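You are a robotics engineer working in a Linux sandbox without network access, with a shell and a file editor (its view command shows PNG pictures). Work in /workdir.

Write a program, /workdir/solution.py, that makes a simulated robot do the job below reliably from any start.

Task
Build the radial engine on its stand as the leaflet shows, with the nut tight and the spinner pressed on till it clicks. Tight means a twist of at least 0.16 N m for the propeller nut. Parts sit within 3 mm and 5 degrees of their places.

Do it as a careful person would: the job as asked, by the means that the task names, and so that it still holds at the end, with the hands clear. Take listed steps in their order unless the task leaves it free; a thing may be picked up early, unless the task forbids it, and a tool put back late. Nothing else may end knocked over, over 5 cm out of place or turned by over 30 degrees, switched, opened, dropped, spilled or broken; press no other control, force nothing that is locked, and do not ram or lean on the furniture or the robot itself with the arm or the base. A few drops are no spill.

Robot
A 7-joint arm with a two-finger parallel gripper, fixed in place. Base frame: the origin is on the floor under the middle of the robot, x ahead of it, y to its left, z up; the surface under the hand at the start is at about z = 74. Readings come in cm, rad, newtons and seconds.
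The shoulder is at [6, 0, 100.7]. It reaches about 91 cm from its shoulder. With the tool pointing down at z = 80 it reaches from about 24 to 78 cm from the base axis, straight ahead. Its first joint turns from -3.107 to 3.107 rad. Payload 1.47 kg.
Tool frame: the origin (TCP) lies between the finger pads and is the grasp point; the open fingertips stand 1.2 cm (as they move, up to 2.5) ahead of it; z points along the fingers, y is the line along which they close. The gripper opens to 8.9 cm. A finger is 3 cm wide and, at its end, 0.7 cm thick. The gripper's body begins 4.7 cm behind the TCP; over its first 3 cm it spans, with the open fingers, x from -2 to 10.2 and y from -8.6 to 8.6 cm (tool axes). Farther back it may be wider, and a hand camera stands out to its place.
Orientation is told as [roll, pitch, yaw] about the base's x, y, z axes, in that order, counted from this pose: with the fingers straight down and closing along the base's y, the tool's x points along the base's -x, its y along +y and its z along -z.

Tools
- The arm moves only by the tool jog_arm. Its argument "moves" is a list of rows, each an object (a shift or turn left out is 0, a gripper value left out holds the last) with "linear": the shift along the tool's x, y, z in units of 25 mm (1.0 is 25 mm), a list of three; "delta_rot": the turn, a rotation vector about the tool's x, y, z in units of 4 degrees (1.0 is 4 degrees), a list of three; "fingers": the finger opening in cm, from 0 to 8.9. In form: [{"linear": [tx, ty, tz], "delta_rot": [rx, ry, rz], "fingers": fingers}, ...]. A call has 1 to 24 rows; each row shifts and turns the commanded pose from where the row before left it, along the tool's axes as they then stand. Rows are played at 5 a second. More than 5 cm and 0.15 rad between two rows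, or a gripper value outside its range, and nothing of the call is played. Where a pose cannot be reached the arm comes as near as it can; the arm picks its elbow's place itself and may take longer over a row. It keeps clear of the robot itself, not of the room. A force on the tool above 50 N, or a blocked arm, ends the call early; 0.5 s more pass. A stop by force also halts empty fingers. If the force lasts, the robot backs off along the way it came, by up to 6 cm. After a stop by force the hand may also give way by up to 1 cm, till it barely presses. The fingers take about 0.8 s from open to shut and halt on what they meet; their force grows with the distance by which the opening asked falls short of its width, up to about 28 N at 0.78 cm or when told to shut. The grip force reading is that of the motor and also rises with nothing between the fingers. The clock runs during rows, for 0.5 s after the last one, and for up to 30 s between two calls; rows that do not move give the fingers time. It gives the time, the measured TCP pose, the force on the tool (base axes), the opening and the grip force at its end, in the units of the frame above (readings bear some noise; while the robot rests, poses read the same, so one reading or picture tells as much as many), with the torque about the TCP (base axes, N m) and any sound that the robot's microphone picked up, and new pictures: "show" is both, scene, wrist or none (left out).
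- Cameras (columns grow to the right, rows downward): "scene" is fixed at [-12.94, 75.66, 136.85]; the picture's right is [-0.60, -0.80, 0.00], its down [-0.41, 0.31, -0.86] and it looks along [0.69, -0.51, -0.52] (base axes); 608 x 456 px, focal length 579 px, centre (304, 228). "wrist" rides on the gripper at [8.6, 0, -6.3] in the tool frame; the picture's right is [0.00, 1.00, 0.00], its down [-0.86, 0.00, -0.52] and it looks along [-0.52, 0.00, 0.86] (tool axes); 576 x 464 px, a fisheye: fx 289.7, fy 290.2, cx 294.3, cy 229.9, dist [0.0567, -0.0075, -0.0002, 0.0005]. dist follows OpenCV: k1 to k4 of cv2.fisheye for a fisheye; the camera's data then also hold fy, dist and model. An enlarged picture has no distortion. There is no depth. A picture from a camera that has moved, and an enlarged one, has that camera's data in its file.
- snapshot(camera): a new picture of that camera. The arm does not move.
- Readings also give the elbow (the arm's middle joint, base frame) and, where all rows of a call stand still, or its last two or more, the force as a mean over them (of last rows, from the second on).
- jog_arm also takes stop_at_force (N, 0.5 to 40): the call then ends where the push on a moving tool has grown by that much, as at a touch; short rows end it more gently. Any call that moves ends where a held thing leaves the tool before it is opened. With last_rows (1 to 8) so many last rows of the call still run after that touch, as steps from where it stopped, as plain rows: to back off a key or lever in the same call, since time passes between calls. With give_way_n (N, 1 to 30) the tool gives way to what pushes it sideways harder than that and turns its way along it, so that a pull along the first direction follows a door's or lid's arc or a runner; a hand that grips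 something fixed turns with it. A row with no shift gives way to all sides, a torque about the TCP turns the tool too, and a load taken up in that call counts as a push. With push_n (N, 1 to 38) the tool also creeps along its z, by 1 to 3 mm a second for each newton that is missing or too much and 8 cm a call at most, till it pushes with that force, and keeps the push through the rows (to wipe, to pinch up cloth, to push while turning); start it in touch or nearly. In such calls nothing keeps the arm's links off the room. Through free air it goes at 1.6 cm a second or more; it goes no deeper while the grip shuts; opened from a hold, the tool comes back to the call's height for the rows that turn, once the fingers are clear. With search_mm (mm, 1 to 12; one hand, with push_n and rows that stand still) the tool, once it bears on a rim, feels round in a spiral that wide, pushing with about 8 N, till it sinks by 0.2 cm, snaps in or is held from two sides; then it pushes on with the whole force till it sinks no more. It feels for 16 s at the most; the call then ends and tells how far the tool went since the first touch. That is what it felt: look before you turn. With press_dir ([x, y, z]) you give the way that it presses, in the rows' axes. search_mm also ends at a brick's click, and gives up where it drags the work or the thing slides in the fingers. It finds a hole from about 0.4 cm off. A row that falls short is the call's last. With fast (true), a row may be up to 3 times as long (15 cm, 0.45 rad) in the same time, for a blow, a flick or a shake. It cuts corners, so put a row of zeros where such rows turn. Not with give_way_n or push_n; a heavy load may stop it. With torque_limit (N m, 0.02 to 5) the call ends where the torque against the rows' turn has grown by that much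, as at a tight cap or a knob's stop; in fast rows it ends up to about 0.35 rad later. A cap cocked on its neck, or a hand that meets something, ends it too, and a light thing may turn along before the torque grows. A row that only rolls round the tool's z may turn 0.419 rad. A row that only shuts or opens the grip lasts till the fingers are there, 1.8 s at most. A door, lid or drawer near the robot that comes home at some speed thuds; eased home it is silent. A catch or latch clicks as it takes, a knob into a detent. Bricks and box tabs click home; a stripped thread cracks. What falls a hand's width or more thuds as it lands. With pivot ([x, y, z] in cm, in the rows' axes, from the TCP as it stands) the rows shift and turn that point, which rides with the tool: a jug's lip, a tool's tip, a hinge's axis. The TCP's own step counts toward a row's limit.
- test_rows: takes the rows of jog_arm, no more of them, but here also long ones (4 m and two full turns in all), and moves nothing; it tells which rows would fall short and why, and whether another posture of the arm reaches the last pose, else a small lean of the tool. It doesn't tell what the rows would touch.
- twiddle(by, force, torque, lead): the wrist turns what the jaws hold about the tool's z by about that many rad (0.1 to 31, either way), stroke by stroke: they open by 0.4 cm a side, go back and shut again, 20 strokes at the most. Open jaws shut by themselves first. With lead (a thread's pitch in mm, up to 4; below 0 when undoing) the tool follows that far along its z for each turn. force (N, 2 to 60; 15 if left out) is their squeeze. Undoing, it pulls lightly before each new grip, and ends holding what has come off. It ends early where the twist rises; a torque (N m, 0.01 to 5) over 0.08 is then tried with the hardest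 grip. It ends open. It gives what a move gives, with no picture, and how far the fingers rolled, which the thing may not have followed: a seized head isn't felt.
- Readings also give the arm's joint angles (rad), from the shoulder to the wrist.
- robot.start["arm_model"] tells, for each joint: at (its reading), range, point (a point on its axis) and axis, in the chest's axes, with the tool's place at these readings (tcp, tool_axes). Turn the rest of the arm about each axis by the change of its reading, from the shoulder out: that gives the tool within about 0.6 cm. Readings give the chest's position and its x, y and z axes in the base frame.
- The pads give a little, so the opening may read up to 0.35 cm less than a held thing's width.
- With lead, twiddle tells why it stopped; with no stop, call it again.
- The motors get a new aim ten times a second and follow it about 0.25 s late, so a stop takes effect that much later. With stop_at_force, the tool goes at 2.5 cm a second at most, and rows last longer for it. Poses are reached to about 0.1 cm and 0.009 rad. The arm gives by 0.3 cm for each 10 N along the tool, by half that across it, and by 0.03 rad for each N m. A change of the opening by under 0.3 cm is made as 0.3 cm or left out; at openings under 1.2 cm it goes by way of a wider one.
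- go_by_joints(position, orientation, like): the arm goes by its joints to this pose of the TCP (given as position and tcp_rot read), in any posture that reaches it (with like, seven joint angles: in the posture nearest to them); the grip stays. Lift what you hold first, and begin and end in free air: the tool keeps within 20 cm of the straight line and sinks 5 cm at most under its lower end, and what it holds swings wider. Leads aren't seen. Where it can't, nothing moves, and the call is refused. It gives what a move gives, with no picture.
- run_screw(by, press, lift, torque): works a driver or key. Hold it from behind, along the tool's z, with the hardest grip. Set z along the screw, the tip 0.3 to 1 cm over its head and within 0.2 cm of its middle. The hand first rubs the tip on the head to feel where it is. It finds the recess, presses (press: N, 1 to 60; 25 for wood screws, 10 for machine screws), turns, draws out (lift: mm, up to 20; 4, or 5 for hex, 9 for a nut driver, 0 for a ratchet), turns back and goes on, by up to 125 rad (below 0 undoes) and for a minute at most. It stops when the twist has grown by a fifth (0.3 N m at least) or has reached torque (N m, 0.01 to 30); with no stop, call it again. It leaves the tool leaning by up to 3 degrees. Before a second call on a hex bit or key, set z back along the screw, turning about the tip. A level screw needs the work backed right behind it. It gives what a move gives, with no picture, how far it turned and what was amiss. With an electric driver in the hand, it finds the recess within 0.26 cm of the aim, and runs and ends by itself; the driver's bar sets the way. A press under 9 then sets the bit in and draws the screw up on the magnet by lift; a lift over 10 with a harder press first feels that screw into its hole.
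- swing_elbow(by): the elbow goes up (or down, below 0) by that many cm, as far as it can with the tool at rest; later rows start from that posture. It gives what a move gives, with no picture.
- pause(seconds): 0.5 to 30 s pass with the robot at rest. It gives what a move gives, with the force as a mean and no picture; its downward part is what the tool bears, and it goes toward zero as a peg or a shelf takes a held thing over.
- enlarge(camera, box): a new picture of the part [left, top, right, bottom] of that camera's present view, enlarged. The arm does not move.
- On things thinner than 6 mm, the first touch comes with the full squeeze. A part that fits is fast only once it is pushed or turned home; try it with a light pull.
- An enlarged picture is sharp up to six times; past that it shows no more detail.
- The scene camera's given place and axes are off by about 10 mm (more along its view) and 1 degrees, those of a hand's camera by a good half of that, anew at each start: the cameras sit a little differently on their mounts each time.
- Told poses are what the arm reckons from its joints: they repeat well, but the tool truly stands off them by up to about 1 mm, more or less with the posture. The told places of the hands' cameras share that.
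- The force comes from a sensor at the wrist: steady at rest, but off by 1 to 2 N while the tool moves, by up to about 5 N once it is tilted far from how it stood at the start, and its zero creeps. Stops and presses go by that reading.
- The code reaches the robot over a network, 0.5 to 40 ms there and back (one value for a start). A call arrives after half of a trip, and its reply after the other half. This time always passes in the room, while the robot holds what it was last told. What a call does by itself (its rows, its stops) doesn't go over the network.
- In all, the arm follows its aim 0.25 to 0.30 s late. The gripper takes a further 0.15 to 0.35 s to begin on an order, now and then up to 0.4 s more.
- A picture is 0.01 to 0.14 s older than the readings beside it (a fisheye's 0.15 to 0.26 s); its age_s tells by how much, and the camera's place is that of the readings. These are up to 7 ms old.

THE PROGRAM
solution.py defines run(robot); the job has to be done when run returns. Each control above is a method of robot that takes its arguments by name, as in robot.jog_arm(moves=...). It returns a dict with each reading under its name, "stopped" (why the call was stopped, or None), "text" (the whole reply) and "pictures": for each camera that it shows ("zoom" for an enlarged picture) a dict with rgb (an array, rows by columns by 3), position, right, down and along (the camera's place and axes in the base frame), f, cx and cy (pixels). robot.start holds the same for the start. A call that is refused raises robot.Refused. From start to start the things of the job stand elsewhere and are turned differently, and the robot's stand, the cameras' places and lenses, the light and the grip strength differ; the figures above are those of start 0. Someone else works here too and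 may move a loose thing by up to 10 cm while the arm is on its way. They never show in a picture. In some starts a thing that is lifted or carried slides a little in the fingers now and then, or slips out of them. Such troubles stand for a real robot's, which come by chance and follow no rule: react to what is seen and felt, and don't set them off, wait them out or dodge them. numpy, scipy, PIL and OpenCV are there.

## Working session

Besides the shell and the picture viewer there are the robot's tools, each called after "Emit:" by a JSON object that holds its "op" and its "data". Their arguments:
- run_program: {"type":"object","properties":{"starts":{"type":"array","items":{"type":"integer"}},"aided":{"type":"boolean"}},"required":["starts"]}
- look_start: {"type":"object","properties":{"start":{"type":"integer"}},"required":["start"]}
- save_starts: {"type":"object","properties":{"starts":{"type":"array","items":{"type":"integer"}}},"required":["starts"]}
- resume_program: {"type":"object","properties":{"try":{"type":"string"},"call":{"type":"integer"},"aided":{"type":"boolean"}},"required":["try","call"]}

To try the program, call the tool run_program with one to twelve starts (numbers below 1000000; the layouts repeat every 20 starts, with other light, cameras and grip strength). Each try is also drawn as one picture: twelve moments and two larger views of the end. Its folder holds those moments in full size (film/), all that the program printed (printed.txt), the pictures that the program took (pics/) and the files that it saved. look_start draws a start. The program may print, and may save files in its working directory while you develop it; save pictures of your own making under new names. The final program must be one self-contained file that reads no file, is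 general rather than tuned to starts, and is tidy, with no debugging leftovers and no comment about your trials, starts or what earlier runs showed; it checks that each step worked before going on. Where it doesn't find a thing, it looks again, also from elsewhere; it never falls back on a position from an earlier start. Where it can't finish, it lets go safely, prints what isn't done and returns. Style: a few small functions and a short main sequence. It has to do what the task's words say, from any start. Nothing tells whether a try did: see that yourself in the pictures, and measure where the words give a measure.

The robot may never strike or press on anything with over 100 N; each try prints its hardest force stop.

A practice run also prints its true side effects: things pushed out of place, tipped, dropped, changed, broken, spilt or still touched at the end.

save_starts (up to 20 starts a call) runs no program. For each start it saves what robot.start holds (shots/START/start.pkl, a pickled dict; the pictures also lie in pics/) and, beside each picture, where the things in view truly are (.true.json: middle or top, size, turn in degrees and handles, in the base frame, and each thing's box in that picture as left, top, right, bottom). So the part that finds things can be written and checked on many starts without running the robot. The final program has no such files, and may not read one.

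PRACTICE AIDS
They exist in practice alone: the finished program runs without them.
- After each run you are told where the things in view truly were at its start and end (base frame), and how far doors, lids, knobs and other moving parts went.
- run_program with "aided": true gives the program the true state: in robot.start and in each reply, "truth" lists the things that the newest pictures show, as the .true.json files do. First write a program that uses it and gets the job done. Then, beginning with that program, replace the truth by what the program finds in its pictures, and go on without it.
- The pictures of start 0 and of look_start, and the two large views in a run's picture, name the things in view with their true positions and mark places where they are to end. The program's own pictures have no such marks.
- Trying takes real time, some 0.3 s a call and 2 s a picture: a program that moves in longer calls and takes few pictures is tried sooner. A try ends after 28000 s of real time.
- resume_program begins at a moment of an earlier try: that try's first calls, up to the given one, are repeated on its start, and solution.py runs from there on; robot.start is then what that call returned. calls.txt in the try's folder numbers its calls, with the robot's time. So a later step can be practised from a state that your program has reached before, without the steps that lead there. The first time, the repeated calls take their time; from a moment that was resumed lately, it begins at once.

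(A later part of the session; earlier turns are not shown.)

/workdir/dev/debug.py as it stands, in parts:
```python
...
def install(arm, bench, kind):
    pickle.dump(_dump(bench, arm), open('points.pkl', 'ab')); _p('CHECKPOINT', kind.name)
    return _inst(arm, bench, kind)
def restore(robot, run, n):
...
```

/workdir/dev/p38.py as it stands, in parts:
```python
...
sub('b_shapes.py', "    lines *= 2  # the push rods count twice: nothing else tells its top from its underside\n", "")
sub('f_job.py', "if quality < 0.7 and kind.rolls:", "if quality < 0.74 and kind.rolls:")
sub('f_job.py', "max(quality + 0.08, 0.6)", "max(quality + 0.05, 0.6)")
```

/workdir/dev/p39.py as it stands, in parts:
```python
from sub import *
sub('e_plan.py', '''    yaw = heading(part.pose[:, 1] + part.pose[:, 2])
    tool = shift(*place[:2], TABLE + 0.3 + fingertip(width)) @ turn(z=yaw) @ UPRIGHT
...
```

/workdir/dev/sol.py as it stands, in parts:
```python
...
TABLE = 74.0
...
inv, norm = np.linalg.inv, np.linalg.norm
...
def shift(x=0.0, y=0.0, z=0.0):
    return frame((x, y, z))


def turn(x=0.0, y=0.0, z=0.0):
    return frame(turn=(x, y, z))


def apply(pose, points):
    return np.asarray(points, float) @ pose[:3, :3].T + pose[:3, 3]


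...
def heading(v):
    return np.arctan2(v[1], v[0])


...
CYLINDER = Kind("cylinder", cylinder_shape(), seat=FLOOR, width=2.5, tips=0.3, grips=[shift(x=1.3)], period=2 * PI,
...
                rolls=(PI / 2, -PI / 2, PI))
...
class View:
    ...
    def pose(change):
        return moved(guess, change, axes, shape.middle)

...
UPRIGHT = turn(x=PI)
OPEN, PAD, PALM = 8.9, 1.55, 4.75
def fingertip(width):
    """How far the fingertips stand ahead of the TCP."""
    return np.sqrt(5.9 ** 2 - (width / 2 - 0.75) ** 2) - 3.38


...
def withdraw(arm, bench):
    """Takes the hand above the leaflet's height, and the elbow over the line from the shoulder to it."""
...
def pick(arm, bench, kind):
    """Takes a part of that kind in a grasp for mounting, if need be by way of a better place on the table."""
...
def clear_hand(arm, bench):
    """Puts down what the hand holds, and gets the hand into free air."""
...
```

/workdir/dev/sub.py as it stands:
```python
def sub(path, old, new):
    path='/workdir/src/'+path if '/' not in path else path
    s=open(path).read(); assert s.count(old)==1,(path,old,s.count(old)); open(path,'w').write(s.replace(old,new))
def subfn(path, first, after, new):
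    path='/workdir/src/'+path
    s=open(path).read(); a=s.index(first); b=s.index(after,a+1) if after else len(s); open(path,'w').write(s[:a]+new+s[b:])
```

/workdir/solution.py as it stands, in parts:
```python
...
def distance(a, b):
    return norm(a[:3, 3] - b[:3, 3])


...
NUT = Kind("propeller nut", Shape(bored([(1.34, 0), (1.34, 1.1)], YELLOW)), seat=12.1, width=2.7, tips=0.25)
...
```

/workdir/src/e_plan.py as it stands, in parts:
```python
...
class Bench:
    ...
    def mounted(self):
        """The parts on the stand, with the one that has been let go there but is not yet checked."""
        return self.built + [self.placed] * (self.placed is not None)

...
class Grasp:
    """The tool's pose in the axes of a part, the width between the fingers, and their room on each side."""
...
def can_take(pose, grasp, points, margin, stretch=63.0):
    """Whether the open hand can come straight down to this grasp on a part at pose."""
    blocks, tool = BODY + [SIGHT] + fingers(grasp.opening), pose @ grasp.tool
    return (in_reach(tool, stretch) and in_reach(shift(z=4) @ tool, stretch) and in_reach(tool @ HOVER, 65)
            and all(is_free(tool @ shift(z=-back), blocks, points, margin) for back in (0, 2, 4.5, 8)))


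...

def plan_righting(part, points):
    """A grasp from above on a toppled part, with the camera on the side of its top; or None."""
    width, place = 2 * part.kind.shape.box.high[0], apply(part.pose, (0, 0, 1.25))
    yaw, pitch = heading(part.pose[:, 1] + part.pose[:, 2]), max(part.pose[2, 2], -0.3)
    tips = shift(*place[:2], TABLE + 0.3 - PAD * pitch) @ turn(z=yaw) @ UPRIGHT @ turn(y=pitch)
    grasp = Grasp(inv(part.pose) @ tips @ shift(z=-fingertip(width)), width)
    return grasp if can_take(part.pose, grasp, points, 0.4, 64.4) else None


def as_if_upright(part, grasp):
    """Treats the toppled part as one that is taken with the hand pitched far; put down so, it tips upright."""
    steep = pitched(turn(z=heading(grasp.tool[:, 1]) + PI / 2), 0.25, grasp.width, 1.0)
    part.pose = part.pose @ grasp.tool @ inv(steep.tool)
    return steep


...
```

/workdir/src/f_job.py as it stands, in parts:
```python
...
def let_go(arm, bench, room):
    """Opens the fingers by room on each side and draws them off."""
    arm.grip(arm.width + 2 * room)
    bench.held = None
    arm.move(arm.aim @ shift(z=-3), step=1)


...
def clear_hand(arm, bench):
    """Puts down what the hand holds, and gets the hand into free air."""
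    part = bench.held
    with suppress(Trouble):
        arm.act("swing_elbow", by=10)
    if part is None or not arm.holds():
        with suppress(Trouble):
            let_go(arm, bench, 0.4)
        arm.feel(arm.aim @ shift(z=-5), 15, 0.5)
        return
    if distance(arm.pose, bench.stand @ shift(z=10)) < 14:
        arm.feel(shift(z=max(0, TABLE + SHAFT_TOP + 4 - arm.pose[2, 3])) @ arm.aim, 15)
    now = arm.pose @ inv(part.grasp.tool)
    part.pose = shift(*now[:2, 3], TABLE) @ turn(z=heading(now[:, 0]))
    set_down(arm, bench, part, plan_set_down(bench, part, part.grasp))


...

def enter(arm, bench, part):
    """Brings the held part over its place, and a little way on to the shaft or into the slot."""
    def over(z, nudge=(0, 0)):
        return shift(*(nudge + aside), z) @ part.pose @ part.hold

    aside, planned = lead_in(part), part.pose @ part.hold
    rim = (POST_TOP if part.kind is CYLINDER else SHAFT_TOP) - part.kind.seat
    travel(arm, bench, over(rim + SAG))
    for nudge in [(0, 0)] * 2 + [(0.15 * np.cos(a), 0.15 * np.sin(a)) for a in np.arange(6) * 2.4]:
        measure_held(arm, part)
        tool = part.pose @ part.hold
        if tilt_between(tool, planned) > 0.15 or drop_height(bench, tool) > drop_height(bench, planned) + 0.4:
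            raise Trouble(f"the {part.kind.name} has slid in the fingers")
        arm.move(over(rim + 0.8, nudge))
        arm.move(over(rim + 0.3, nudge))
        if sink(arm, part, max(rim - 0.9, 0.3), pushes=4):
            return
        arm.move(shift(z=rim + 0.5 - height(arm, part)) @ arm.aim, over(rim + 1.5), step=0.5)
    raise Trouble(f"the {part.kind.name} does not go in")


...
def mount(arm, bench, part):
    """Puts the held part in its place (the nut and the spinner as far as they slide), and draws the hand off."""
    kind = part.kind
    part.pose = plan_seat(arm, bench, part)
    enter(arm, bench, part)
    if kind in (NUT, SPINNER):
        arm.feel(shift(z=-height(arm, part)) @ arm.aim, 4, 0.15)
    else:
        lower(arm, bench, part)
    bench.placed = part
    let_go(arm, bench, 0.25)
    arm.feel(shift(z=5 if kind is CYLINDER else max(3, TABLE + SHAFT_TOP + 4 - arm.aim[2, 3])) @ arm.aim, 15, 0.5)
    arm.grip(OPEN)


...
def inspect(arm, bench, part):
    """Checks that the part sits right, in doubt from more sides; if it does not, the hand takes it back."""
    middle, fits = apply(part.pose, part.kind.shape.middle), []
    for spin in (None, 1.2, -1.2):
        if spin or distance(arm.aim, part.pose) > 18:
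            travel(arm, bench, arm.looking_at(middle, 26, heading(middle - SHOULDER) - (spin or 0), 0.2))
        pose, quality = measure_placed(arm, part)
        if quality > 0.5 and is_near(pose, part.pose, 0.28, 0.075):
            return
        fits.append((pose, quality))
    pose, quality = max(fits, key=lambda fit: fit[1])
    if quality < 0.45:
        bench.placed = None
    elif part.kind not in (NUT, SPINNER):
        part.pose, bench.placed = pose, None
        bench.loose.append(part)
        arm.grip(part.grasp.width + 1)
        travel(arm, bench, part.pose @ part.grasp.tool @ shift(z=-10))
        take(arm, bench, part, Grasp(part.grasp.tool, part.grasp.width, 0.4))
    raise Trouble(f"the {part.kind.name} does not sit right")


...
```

```bash
cd /workdir && grep -v -E "fit stand|calibrate|TRUTH|plan_lift|sink|feel" runs/058_start88/log.txt | cut -c1-200 | head -70
```

```text
[536 t925]   TEXT jog_arm out of reach, approached as far as the arm can: row 12 (row 12: joint 6 at its end (1 is at the shoulder); short by 0.6 cm and 0.052 rad)
[537 t928]   TEXT jog_arm out of reach, approached as far as the arm can: row 1 (row 1: joint 5, 6 at its end (1 is at the shoulder); short by 0.8 cm and 0.07 rad)
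[538 t935] withdraw (0.0s) post [ -0.13  54.03 107.97   1.57   0.    -0.  ] w 4.07 q [-0.12  0.22 -0.01  1.45  0.    1.47  1.57] F [-0.2, -0.2, -0.1]
[539 t937] withdraw (0.0s) post [ -0.12  54.03 107.99   1.57   0.    -0.  ] w 4.07 q [-0.11  0.22 -0.01  1.45  0.    1.48  1.57] F [-0.1, -0.1, -0.2]
[573 t995] find_parts (4.2s) propeller[83.2 -5.5] nose case[ 37.1 -49.6] cylinder[56.5 -7.2] cylinder[72.8 13. ] cylinder[88.6 11.1] spinner[ 22.3 -49.1] pressure wa[ 10.6 -40.5] propeller n[ 24.3 -38
[573 t995] take_stock (27.3s) 
[573 t995] CHECKPOINT cylinder
[577 t1029]   fit cylinder q=0.51 d=[ 0.    0.21 -0.  ] r(deg)=[ 0.    0.   -0.47] err [-0.04  0.14 -0.  ] yaw -3.5 truetilt 180
[579 t1031]   fit cylinder q=0.77 d=[ 0.08  0.03 -0.05] r(deg)=[-88.54 -18.94  18.94] err [ 0.04 -0.04 -0.  ] yaw 0.2 truetilt 180
[579 t1031] install TROUBLE the hand cannot get at the cylinder post [-0.13 52.12 84.83 -0.5   0.    0.  ] w 4.07 q [-0.13  0.31  0.    2.   -0.    0.83 -0.49] F [0.1, -0.1, 0.1]
[580 t1031]   TEXT swing_elbow out of reach, approached as far as the arm can: row 1
[583 t1038] clear_hand (0.0s) post [-0.13 52.12 92.82 -0.5  -0.    0.  ] w 4.88 q [-0.13  0.2   0.    1.9  -0.    1.03 -0.5 ] F [0.0, 0.2, 0.0]
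[584 t1041] withdraw (0.0s) post [ -0.13  54.04 108.    -1.57   0.     0.01] w 4.88 q [-0.21  0.23  0.09  1.44 -0.01  1.48 -1.56] F [-0.2, 0.1, 0.4]
[618 t1101] find_parts (4.3s) propeller[83.2 -5.5] nose case[ 37.1 -49.6] cylinder[72.7 13.3] cylinder[56.7 -7.5] cylinder[88.7 11.3] spinner[ 22.3 -49.1] pressure wa[ 10.7 -40.7] propeller n[ 24.3 -3
[618 t1101] take_stock (28.3s) 
[618 t1101] CHECKPOINT cylinder
[623 t1138]   fit cylinder q=0.69 d=[-0.21  0.35 -0.  ] r(deg)=[ 0.    0.   -7.64] err [ 0.04 -0.   -0.  ] yaw 0.3 truetilt 180
[625 t1140]   fit cylinder q=0.79 d=[-0.21  0.35 -0.05] r(deg)=[-88.53 -19.03  19.03] err [ 0.04 -0.01 -0.  ] yaw 0.3 truetilt 180
[625 t1140] install TROUBLE the hand cannot get at the cylinder post [-0.13 52.37 84.84 -0.68  0.    0.01] w 4.07 q [-0.3   0.33  0.18  1.99 -0.07  0.83 -0.63] F [0.2, 0.3, 0.0]
[626 t1140]   TEXT swing_elbow out of reach, approached as far as the arm can: row 1
[629 t1148] clear_hand (0.0s) post [-0.13 52.31 92.76 -0.68  0.    0.01] w 4.88 q [-0.3   0.21  0.18  1.9  -0.04  1.03 -0.65] F [0.5, 0.5, 0.0]
[630 t1150] withdraw (0.0s) post [ -0.13  54.   108.02  -1.57   0.    -0.  ] w 4.88 q [-0.34  0.23  0.26  1.44 -0.06  1.48 -1.53] F [0.2, 0.3, 0.0]
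[664 t1210] find_parts (4.6s) propeller[83.  -5.3] nose case[ 37.1 -49.6] cylinder[72.6 13.1] cylinder[56.5 -7.5] cylinder[88.6 11.1] spinner[ 22.3 -49.1] pressure wa[ 10.6 -40.5] propeller n[ 24.1 -3
[664 t1210] take_stock (31.2s) 
[664 t1210] CHECKPOINT cylinder
[669 t1250]   fit cylinder q=0.68 d=[ 0.05  0.34 -0.  ] r(deg)=[-0.    0.   -7.64] err [ 0.02 -0.02 -0.  ] yaw 0.3 truetilt 180
[671 t1252]   fit cylinder q=0.78 d=[ 0.06  0.34 -0.05] r(deg)=[-88.53 -19.04  19.04] err [ 0.02 -0.01 -0.  ] yaw 0.3 truetilt 180
[671 t1252] install TROUBLE the hand cannot get at the cylinder post [-0.13 52.07 84.78 -0.69  0.    0.  ] w 4.07 q [-0.54  0.34  0.43  2.   -0.19  0.84 -0.56] F [0.2, 0.8, -0.1]
[672 t1252]   TEXT swing_elbow out of reach, approached as far as the arm can: row 1
[675 t1259] clear_hand (0.0s) post [-0.13 52.04 92.76 -0.69  0.    0.  ] w 4.88 q [-0.55  0.22  0.45  1.91 -0.11  1.04 -0.61] F [0.3, 0.5, 0.0]
[677 t1264] withdraw (0.0s) post [ -0.13  53.99 108.01  -1.57  -0.     0.  ] w 4.88 q [-0.15  0.22  0.03  1.44 -0.    1.48 -1.57] F [0.4, 0.9, 0.3]
[711 t1324] find_parts (4.6s) propeller[83.  -5.3] nose case[ 37.1 -49.6] cylinder[72.6 13.1] cylinder[56.6 -7.6] cylinder[88.7 11.3] spinner[ 22.3 -49.1] pressure wa[ 10.7 -40.7] propeller n[ 24.3 -3
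[711 t1324] take_stock (30.9s) 
[711 t1324] CHECKPOINT cylinder
[716 t1363]   fit cylinder q=0.71 d=[-0.09  0.45 -0.  ] r(deg)=[-0.    0.   -7.67] err [ 0.02 -0.04 -0.  ] yaw 0.2 truetilt 180
[718 t1365]   fit cylinder q=0.79 d=[-0.09  0.46 -0.05] r(deg)=[-88.53 -19.02  19.02] err [ 0.02 -0.04 -0.  ] yaw 0.2 truetilt 180
[718 t1365] install TROUBLE the hand cannot get at the cylinder post [-0.13 52.15 84.82 -0.69  0.   -0.  ] w 4.07 q [-0.24  0.32  0.12  1.99 -0.04  0.83 -0.65] F [0.7, 0.9, -0.3]
[719 t1365]   TEXT swing_elbow out of reach, approached as far as the arm can: row 1
[722 t1372] clear_hand (0.0s) post [-0.13 52.19 92.83 -0.69  0.   -0.  ] w 4.88 q [-0.24  0.21  0.12  1.9  -0.03  1.04 -0.67] F [0.5, 0.8, -0.1]
[723 t1375] withdraw (0.0s) post [ -0.13  54.03 107.94  -1.57   0.    -0.01] w 4.88 q [-0.29  0.23  0.19  1.44 -0.05  1.48 -1.54] F [0.3, 0.9, -0.3]
[757 t1435] find_parts (4.7s) propeller[83.  -5.3] nose case[ 36.9 -49.4] cylinder[56.6 -7.3] cylinder[72.7 13.3] cylinder[88.9 11.4] spinner[ 22.3 -49.1] pressure wa[ 10.6 -40.5] propeller n[ 24.3 -3
[757 t1435] take_stock (30.5s) 
[757 t1435] CHECKPOINT cylinder
[762 t1475]   fit cylinder q=0.70 d=[-0.09  0.17 -0.  ] r(deg)=[-0.    0.   -7.62] err [ 0.02 -0.04 -0.  ] yaw 0.3 truetilt 180
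[764 t1476]   fit cylinder q=0.78 d=[-0.09  0.18 -0.05] r(deg)=[-88.53 -19.04  19.04] err [ 0.02 -0.03 -0.  ] yaw 0.3 truetilt 180
[764 t1476] install TROUBLE the hand cannot get at the cylinder post [-0.13 52.19 84.73 -0.68  0.   -0.  ] w 4.07 q [-0.37  0.33  0.25  1.99 -0.11  0.83 -0.61] F [0.4, 0.6, -0.3]
[765 t1476]   TEXT swing_elbow out of reach, approached as far as the arm can: row 1
[768 t1484] clear_hand (0.0s) post [-0.13 52.15 92.76 -0.68  0.   -0.  ] w 4.88 q [-0.37  0.21  0.26  1.9  -0.06  1.04 -0.64] F [0.4, 0.9, -0.4]
[769 t1486] withdraw (0.0s) post [ -0.13  54.01 107.96  -1.57   0.     0.  ] w 4.88 q [-0.41  0.24  0.33  1.43 -0.08  1.49 -1.52] F [0.4, 1.0, -0.1]
[803 t1547] find_parts (4.7s) propeller[83.  -5.3] nose case[ 37.1 -49.6] cylinder[72.6 13.1] cylinder[56.5 -7.5] cylinder[88.6 11.1] spinner[ 22.3 -49.1] pressure wa[ 10.6 -40.5] propeller n[ 24.1 -3
[803 t1547] take_stock (30.2s) 
[803 t1547] CHECKPOINT cylinder
[808 t1586]   fit cylinder q=0.68 d=[ 0.09  0.33 -0.  ] r(deg)=[-0.   -0.   -7.63] err [ 0.06 -0.02 -0.  ] yaw 0.3 truetilt 180
[810 t1588]   fit cylinder q=0.78 d=[ 0.09  0.34 -0.05] r(deg)=[-88.53 -19.02  19.02] err [ 0.06 -0.02 -0.  ] yaw 0.2 truetilt 180
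[810 t1588] install TROUBLE the hand cannot get at the cylinder post [-0.13 51.97 84.88 -0.69  0.    0.  ] w 4.07 q [-0.62  0.35  0.52  2.   -0.23  0.85 -0.53] F [0.5, 1.1, -0.6]
[811 t1588]   TEXT swing_elbow out of reach, approached as far as the arm can: row 1
[814 t1595] clear_hand (0.0s) post [-0.13 51.99 92.9  -0.69  0.    0.  ] w 4.88 q [-0.64  0.23  0.55  1.9  -0.13  1.04 -0.59] F [0.5, 0.9, -0.6]
[816 t1599] withdraw (0.0s) post [ -0.13  54.04 108.    -1.57  -0.    -0.  ] w 4.88 q [-0.15  0.22  0.03  1.44 -0.01  1.48 -1.57] F [0.6, 0.7, -0.4]
[850 t1659] find_parts (4.5s) propeller[83.2 -5.5] nose case[ 37.1 -49.6] cylinder[72.6 13.1] cylinder[56.6 -7.6] cylinder[88.7 11.3] spinner[ 22.3 -49.1] pressure wa[ 10.6 -40.5] propeller n[ 24.1 -3
[850 t1659] take_stock (29.0s) 
[850 t1659] CHECKPOINT cylinder
[855 t1698]   fit cylinder q=0.69 d=[-0.08  0.47 -0.  ] r(deg)=[ 0.   -0.   -7.63] err [ 0.03 -0.03 -0.  ] yaw 0.3 truetilt 180
[857 t1699]   fit cylinder q=0.77 d=[-0.08  0.47 -0.05] r(deg)=[-88.53 -19.03  19.03] err [ 0.03 -0.02 -0.  ] yaw 0.3 truetilt 180
[857 t1699] install TROUBLE the hand cannot get at the cylinder post [-0.13 52.14 84.87 -0.69  0.    0.  ] w 4.07 q [-0.24  0.31  0.11  2.   -0.04  0.83 -0.66] F [0.3, 1.0, -0.5]
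[858 t1699]   TEXT swing_elbow out of reach, approached as far as the arm can: row 1
[861 t1707] clear_hand (0.0s) post [-0.13 52.09 92.83 -0.69  0.    0.01] w 4.88 q [-0.24  0.2   0.12  1.91 -0.02  1.03 -0.68] F [0.7, 1.1, -0.4]
[862 t1710] withdraw (0.0s) post [ -0.13  53.99 107.97  -1.57   0.    -0.01] w 4.88 q [-0.28  0.23  0.18  1.44 -0.05  1.48 -1.54] F [0.7, 0.9, -0.4]
[896 t1770] find_parts (4.8s) propeller[83.  -5.3] nose case[ 37.1 -49.6] cylinder[56.7 -7.5] cylinder[72.7 13.3] cylinder[88.9 11.4] spinner[ 22.3 -49.1] pressure wa[ 10.6 -40.5] propeller n[ 24.3 -3
[896 t1770] take_stock (31.6s) 
[896 t1770] CHECKPOINT cylinder
```

```bash
cd /workdir/dev && cat > p40.py <<'EOF'
from sub import *
subfn('e_plan.py', 'def plan_righting(', 'def as_if_upright(', '''def plan_righting(part, points):
    """A grasp from above on a toppled part, with the camera on the side of its top; or None."""
    width, (x, y, _) = 2 * part.kind.shape.box.high[0], apply(part.pose, (0, 0, 1.25))
    for pitch, side in product((max(part.pose[2, 2], -0.3), 0, 0.2), (0.1, -0.1)):
        yaw = heading(part.pose[:, 2] + side * part.pose[:, 1])
        tips = shift(x, y, TABLE + 0.3 + PAD * abs(pitch)) @ turn(z=yaw) @ UPRIGHT @ turn(y=pitch)
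        grasp = Grasp(inv(part.pose) @ tips @ shift(z=-fingertip(width)), width)
        if can_take(part.pose, grasp, points, 0.4, 64.4):
            return grasp
    return None


''')
EOF
python p40.py; cat > x32.py <<'EOF'
def run(robot):
    arm, bench = restore(robot, '058_start88', 573)
    try:
        install(arm, bench, CYLINDER)
        withdraw(arm, bench)
        for kind in (SPINNER,):
            part = pick(arm, bench, kind)
            clear_hand(arm, bench)
    except Trouble as e:
        print('gave up', e)
EOF
bash build.sh dev/debug.py dev/x32.py
```

```text
(no output)
```

Emit:
{"op": "resume_program", "data": {"try": "runs/058_start88", "call": 573, "aided": true}}

```text
start 88: the program ran to its end; ended at 1229 s after 125 calls; force stops 0; side effects: none; picture: runs/059_start88/film.png
truly, at the start (base frame, cm): exhaust ring middle [44.0, -30.8, 74.7], turned -138.0 degrees; cam gear middle [60.7, -28.8, 75.7], turned 113.0 degrees; nose case middle [37.0, -49.6, 75.5], turned 168.0 degrees; ignition ring middle [24.5, -29.0, 74.5], turned -11.0 degrees; drive washer middle [42.6, -16.4, 74.5], turned 53.0 degrees; two-blade propeller middle [83.2, -5.3, 74.6], turned 153.0 degrees; pressure washer middle [14.2, -40.5, 74.4], turned 95.0 degrees; engine cylinder middle [76.6, -17.6, 75.2], turned -44.0 degrees; engine cylinder middle [57.0, -6.0, 75.2], turned -172.0 degrees; engine cylinder middle [44.8, -8.4, 75.2], turned -76.0 degrees; engine cylinder middle [64.4, -1.8, 75.2], turned -111.0 degrees; engine cylinder middle [72.3, 13.1, 75.2], turned -153.0 degrees; engine cylinder middle [87.9, 11.3, 75.2], turned -171.0 degrees; engine cylinder middle [60.5, 7.6, 75.2], turned 56.0 degrees; propeller nut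 middle [27.9, -37.7, 74.5], turned -117.0 degrees; spinner middle [24.8, -48.0, 75.4], turned -173.0 degrees
truly, at the end (base frame, cm): exhaust ring middle [54.4, -19.0, 76.3], turned -137.0 degrees; cam gear middle [54.4, -19.1, 79.3], turned 105.0 degrees; nose case middle [37.0, -49.6, 75.5], turned 168.0 degrees; ignition ring middle [21.3, -28.8, 76.8], turned -90.0 degrees; drive washer middle [40.1, -19.2, 75.4], turned 135.0 degrees; two-blade propeller middle [83.2, -5.3, 74.6], turned 153.0 degrees; pressure washer middle [10.6, -40.6, 75.1], turned 88.0 degrees; engine cylinder middle [60.2, -18.4, 78.7], turned 6.0 degrees; engine cylinder middle [53.8, -24.8, 78.7], turned -96.0 degrees; engine cylinder middle [58.5, -23.2, 78.7], turned -45.0 degrees; engine cylinder middle [49.5, -22.2, 78.7], turned -148.0 degrees; engine cylinder middle [72.3, 13.1, 75.2], turned -153.0 degrees; engine cylinder middle [87.9, 11.3, 75.2], turned -171.0 degrees; engine cylinder middle [57.5, -14.2, 78.7], turned 58.0 degrees; propeller nut middle [24.3, -38.3, 75.4], turned -90.0 degrees; spinner middle [21.6, -49.6, 75.4], turned -140.0 degrees
```

```bash
cd /workdir && grep -v -E "fit stand|calibrate|TRUTH|plan_lift|sink|feel" runs/059_start88/log.txt | cut -c1-170 | head -40
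```

```text
[573 t996] CHECKPOINT cylinder
[577 t1002]   fit cylinder q=0.50 d=[-0.03  0.2  -0.  ] r(deg)=[ 0.   -0.   -0.52] err [-0.06  0.13 -0.  ] yaw -3.6 truetilt 180
[579 t1004]   fit cylinder q=0.77 d=[ 0.06  0.04 -0.05] r(deg)=[-88.55 -18.92  18.92] err [ 0.03 -0.03 -0.  ] yaw 0.1 truetilt 180
[583 t1012]   fit cylinder q=0.77 d=[-0.03  0.05 -0.  ] r(deg)=[-0.   0.   0.8] err [-0.01  0.02 -0.  ] yaw 0.9 truetilt 180
[587 t1019] take (0.0s) cylinder post [-0.13 50.66 76.63 -2.14 -0.   -0.3 ] w 6.45 q [-0.17  0.4   0.09  2.2  -0.67  0.48 -1.51] F [0.2, 0.1, 0.1]
[594 t1037] set_down (0.1s) post [ 0.01 52.69 80.97  1.85 -0.    1.  ] w 8.03 q [ 1.15  1.46 -1.32  1.49  0.42  1.41  1.76] F [0.3, 0.3, -0.4]
[596 t1042] withdraw (0.0s) post [  0.01  54.03 107.99   1.57   0.    -0.  ] w 8.03 q [ 0.02  0.22 -0.02  1.45  0.    1.47  1.57] F [0.0, 0.0, 0.2]
[601 t1054]   fit cylinder q=0.44 d=[-0.01 -0.18 -0.  ] r(deg)=[-0.    0.    5.67] err [-0.01 -0.21 -0.  ] yaw 3.7 truetilt 90
[603 t1056]   fit cylinder q=0.65 d=[ 0.02 -0.04 -0.  ] r(deg)=[ -21.96 -178.66   -0.  ] err [ 0.03 -0.07  0.05] yaw -0.0 truetilt 90
[607 t1064]   fit cylinder q=0.61 d=[ 0.   -0.02 -0.  ] r(deg)=[-0.    0.   -0.29] err [ 0.03 -0.09  0.05] yaw -0.3 truetilt 90
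[609 t1066]   fit cylinder q=0.74 d=[ 0. -0. -0.] r(deg)=[  0.     0.   165.92] err [ 0.03 -0.07  0.05] yaw -0.1 truetilt 90
[614 t1076]   fit cylinder q=0.61 d=[ 0.02 -0.01 -0.  ] r(deg)=[ 0.    0.   -0.49] err [ 0.05 -0.08  0.05] yaw -0.6 truetilt 90
[616 t1078]   fit cylinder q=0.63 d=[ 0.01 -0.02 -0.  ] r(deg)=[  0.    -0.   166.04] err [ 0.05 -0.09  0.05] yaw 0.0 truetilt 90
[620 t1086] take (0.0s) cylinder post [-0.13 51.15 76.57  1.7   0.    0.2 ] w 6.45 q [ 0.29  0.5  -0.37  2.05 -0.02  0.66  1.8 ] F [0.2, 0.4, 0.0]
[626 t1097] set_down (0.0s) post [ 0.04 54.33 80.91  1.86 -0.    1.01] w 8.03 q [ 0.71  0.97 -0.52  1.38 -0.41  1.45  2.26] F [0.5, 0.2, 0.2]
[631 t1110]   fit cylinder q=0.84 d=[0.23 0.45 0.  ] r(deg)=[-0.   -0.   -2.58] err [-0.01 -0.1   0.  ] yaw 0.4 truetilt 0
[633 t1116]   TEXT jog_arm out of reach, approached as far as the arm can: row 2 (row 2: joint 5, 6 at its end (1 is at the shoulder); short by 0.4 cm and 0.052 rad)
[634 t1117]   TEXT jog_arm out of reach, approached as far as the arm can: row 2 (row 2: joint 6, 7 at its end (1 is at the shoulder); short by 0.8 cm and 0.122 rad)
[635 t1123] withdraw (0.1s) post [ -0.1   53.98 107.96   1.57  -0.    -0.  ] w 4.11 q [-0.07  0.22 -0.03  1.44  0.01  1.48  1.57] F [0.2, 0.2, -0.1]
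[640 t1135]   fit cylinder q=0.85 d=[ 0.02  0.01 -0.  ] r(deg)=[-0.   -0.   -0.13] err [ 0.   -0.09 -0.  ] yaw 0.2 truetilt 0
[644 t1141] take (0.0s) cylinder post [-0.09 51.5  76.73 -2.93 -0.    0.  ] w 2.49 q [-0.39  0.48  0.31  2.06 -0.23  0.64 -2.77] F [0.6, 0.4, 0.5]
[648 t1148]   fit cylinder q=0.84 d=[-0.01  0.11  0.08] r(deg)=[-0.06  3.04 -0.03] err [ 0.08 -0.03  0.02] yaw -0.3 truetilt 3
[651 t1153] enter (0.4s) post [-0.24 53.82 81.98 -1.25  0.   -0.05] w 2.49 q [-0.24  0.42  0.02  1.92 -0.07  0.81 -1.18] F [0.4, 0.2, -0.1]
[654 t1157] lower (0.0s) h -0.00
[660 t1166]   fit cylinder q=0.82 d=[-0.03 -0.06 -0.11] r(deg)=[-0.    0.21  0.15] err [ 0.04 -0.13 -0.03] yaw -0.1 truetilt 2
[660 t1166] install (7.4s) =====cylinder
[661 t1168] withdraw (0.0s) post [ -0.24  53.98 107.98  -1.57   0.     0.01] w 8.89 q [-0.29  0.22  0.05  1.44 -0.01  1.48 -1.56] F [0.3, 0.5, 0.1]
[666 t1178]   fit spinner q=0.40 d=[-0.57 -0.18  0.  ] r(deg)=[ 0. -0. -0.] err [-0.72 -0.27  0.25] yaw 0.0 truetilt 105
[668 t1180]   fit spinner q=0.88 d=[ 0.26  0.08 -0.17] r(deg)=[ 10.77  14.69 112.03] err [ 0.11 -0.01  0.03] yaw 0.0 truetilt 105
[672 t1184]   fit spinner q=0.88 d=[ 0.05  0.   -0.  ] r(deg)=[ 0. -0.  0.] err [ 0.16 -0.01  0.03] yaw 0.0 truetilt 105
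[676 t1191] take (0.0s) spinner post [-1.23 51.69 77.13 -1.58  0.   -0.27] w 2.79 q [-0.74  0.51 -0.43  2.04 -0.09  0.66 -1.4 ] F [0.4, 0.4, 0.2]
[682 t1204] set_down (0.0s) post [-1.42 53.07 81.19 -1.79  0.    1.  ] w 4.4 q [-1.69  0.81 -0.1   1.5   0.85  1.56 -2.49] F [0.5, 0.4, 0.4]
[686 t1209]   fit spinner q=0.87 d=[-0.23 -0.23 -0.  ] r(deg)=[-0. -0.  0.] err [0.06 0.01 0.05] yaw 0.0 truetilt 0
[691 t1217] take (0.0s) spinner post [-1.28 52.15 76.69 -1.38 -0.   -0.  ] w 2.68 q [-0.99  0.49 -0.29  2.03  0.23  0.64 -1.54] F [0.5, 0.3, 0.6]
[693 t1219]   TEXT swing_elbow out of reach, approached as far as the arm can: row 1
[698 t1229] set_down (0.0s) post [-1.27 52.07 84.69 -1.37  0.    0.  ] w 4.31 q [-0.95  0.33 -0.34  2.    0.14  0.83 -1.48] F [0.5, 0.6, 0.0]
[698 t1229] clear_hand (0.0s) post [-1.27 52.07 84.69 -1.37  0.    0.  ] w 4.31 q [-0.95  0.33 -0.34  2.    0.14  0.83 -1.48] F [0.5, 0.6, 0.0]
```

```bash
cd /workdir/dev && cat > p41.py <<'EOF'
from sub import *
sub('f_job.py', '''    enter(arm, bench, part)
    if kind in (NUT, SPINNER):''', '''    enter(arm, bench, part)
    bench.placed = part
    if kind in (NUT, SPINNER):''')
sub('f_job.py', '''    bench.placed = part
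    let_go(arm, bench, 0.25)''', '''    let_go(arm, bench, 0.25)''')
sub('f_job.py', '''        return
    if distance(arm.pose, bench.stand @ shift(z=10)) < 14:''', '''        return
    bench.placed = None
    if distance(arm.pose, bench.stand @ shift(z=10)) < 14:''')
sub('e_plan.py', '"""The parts on the stand, with the one that has been let go there but is not yet checked."""', '"""The parts on the stand, with the newest one that is not yet checked."""')
EOF
python p41.py; bash build.sh; cd ..; diff <(cat src_051/*.py) solution.py | grep '^>' | cut -c3-; awk 'length>116' solution.py; wc -l solution.py; python - <<'EOF'
import ast,re
s=open('/workdir/solution.py').read(); t=ast.parse(s)
names=[n.name for n in ast.walk(t) if isinstance(n,(ast.FunctionDef,ast.ClassDef))]+[x.id for n in t.body if isinstance(n,ast.Assign) for tt in n.targets for x in ast.walk(tt) if isinstance(x,ast.Name)]
print([n for n in names if len(re.findall(r'\b'+n+r'\b',s))<2])
EOF
```

```text
def is_near(a, b, length, angle):
    return distance(a, b) < length and norm(turn_between(a, b)) < angle


    rolls: list = (PI / 2,)  # the turns about its x in which it may lie toppled

    def rests(self, step, rolls):
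        """The poses in which it may lie with these rolls, turned so finely that its ends move by step."""
        poses = []
        for roll in rolls:
            rolled = turn(x=roll) @ frame(-self.shape.middle)
            rest = shift(z=-apply(rolled, self.shape.skin)[:, 2].min()) @ rolled
            yaws = np.arange(0, 2 * PI if roll else self.period, step / norm(self.shape.box.high))
            poses += [turn(z=yaw) @ rest for yaw in yaws] or [rest]
        return poses
               grips=[yaw @ shift(y=5.45) @ turn(z=side) for yaw in ALL_ROUND for side in (0, PI)], rolls=())
            seat=FLOOR, width=1.7, tips=2.4, rolls=(PI / 2, 1.91))
                spare=[(shift(x=1.5) @ turn(z=PI), 2.5), (turn(z=PI / 2), 6.4), (turn(z=-PI / 2), 6.4)],
                rolls=(PI / 2, -PI / 2, PI))
            seat=POST_TOP, width=4.0, tips=1.2, rolls=())
                 period=PI, spare=[(yaw, 2.6) for k, yaw in enumerate(ALL_ROUND) if k % 12 in (1, 2, 10, 11)],
                 rolls=())
SPINNER = Kind("spinner", Shape([Turned(DOME, RED)]), seat=13.33, width=2.8, tips=0.25, rolls=(PI / 2, 1.84))
    def find(self, shape, rests, count=1, doubted=()):
        """The likeliest poses of a shape in these rests, which it takes off the map; doubted places come last."""
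        scores = np.array([self.bores() if shape.pale else self.likeness(shape, rest) for rest in rests])
                place = shift(*self.places[cell][:2], TABLE) @ turn(z=heading(self.front[:, 0]))
                found.append(place @ rests[scores[:, *cell].argmax()])
    """Whether the wrist joint is within limit of the shoulder, and the hand not too near to it."""
    return stretch < (limit if abs(spin) < 2.6 else 58.0) and min(radius, norm(flange)) > 22
            if is_near(self.pose, goal, 0.6, 0.06):
    def twisted(self, limit):
        """Whether the elbow has swung aside by more than limit, or the wrist has flipped."""
        return abs(self.joints[0] - posture(self.aim)[0]) > limit or self.joints[5] < -0.5

LIFT, HOVER = 4.2, shift(z=-8)
    def toppled(self):
        return self.pose[2, 2] < 0.7

        """The parts on the stand, with the newest one that is not yet checked."""
    wound = arm.joints[4] + arm.joints[6]
    start[3] = wound + wrap(start[3] - wound)
    return (in_reach(tool, stretch) and in_reach(shift(z=4) @ tool, stretch) and in_reach(tool @ HOVER, 65)
def plan_righting(part, points):
    """A grasp from above on a toppled part, with the camera on the side of its top; or None."""
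    width, (x, y, _) = 2 * part.kind.shape.box.high[0], apply(part.pose, (0, 0, 1.25))
    for pitch, side in product((max(part.pose[2, 2], -0.3), 0, 0.2), (0.1, -0.1)):
        yaw = heading(part.pose[:, 2] + side * part.pose[:, 1])
        tips = shift(x, y, TABLE + 0.3 + PAD * abs(pitch)) @ turn(z=yaw) @ UPRIGHT @ turn(y=pitch)
        grasp = Grasp(inv(part.pose) @ tips @ shift(z=-fingertip(width)), width)
        if can_take(part.pose, grasp, points, 0.4, 64.4):
            return grasp
    return None


def as_if_upright(part, grasp):
    """Treats the toppled part as one that is taken with the hand pitched far; put down so, it tips upright."""
    steep = pitched(turn(z=heading(grasp.tool[:, 1]) + PI / 2), 0.25, grasp.width, 1.0)
    part.pose = part.pose @ grasp.tool @ inv(steep.tool)
    return steep


    if part.toppled():
        return plan_righting(part, points), False
    bearing, spin = posture(arm.aim)[0], np.copysign(PI / 2, arm.joints[5] * arm.joints[6])
    with suppress(Trouble):
        travel(arm, bench, goal)
    if arm.pose[2, 3] < TABLE + 24:
        raise Trouble("the hand does not get clear")
    if arm.twisted(0.3):
            poses = table.find(kind.shape, kind.rests(0.8, [0]), count, doubted)
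            bench.loose += [Part(kind, pose) for pose in poses]
        stands = TableMap(views, bench.front, [bench.leaflet]).find(STAND, [frame()])
    """Puts the pose of a part that lies on the table right; in doubt it tries every way that the part may lie."""
    kind = part.kind
    pose, quality = fit_part(arm, kind, yawed(part, 0.8), 2.0, (0.5, 0.5, 0, 0, 0, 0.2 * bool(kind.period)))
    if quality < 0.74 and kind.rolls:
        place = shift(*apply(part.pose, kind.shape.middle)[:2], TABLE)
        guesses = [place @ rest for rest in kind.rests(0.3, [0, *kind.rolls])]
        other = fit_part(arm, kind, guesses, 2.0, (0.5, 0.5, 0, 0, 0, 0.2))
        pose, quality = other if other[1] > max(quality + 0.05, 0.6) else (pose, quality)
        raise Trouble(f"no {kind.name} where it was expected")
    for attempt in range(5):
        if arm.twisted(PI if attempt else 0.8):
            withdraw(arm, bench)
        hover = part.pose @ grasp.tool @ HOVER
        if attempt and is_near(hover, arm.aim, 2.5, 0.3):
        if attempt and is_near(hover, part.pose @ grasp.tool @ HOVER, 0.2, 0.03):
            return grasp, direct
    arm.move(tool @ HOVER)
    for _ in range(4):
        grasp = as_if_upright(part, grasp) if part.toppled() else grasp
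    bench.placed = None
    bench.placed = part
        if quality > 0.5 and is_near(pose, part.pose, 0.28, 0.075):
1447 solution.py
['run']
```

```bash
cd /workdir; ls; wc -l solution.py; ls runs | tail -5; python -c "import ast;ast.parse(open('solution.py').read())"
```

```text
dev
lay.py
lay2.py
mont.py
pics
runs
shots
solution.py
src
src_043
src_051
start0
v
1447 solution.py
055_start83
056_start88
057_start88
058_start88
059_start88
```

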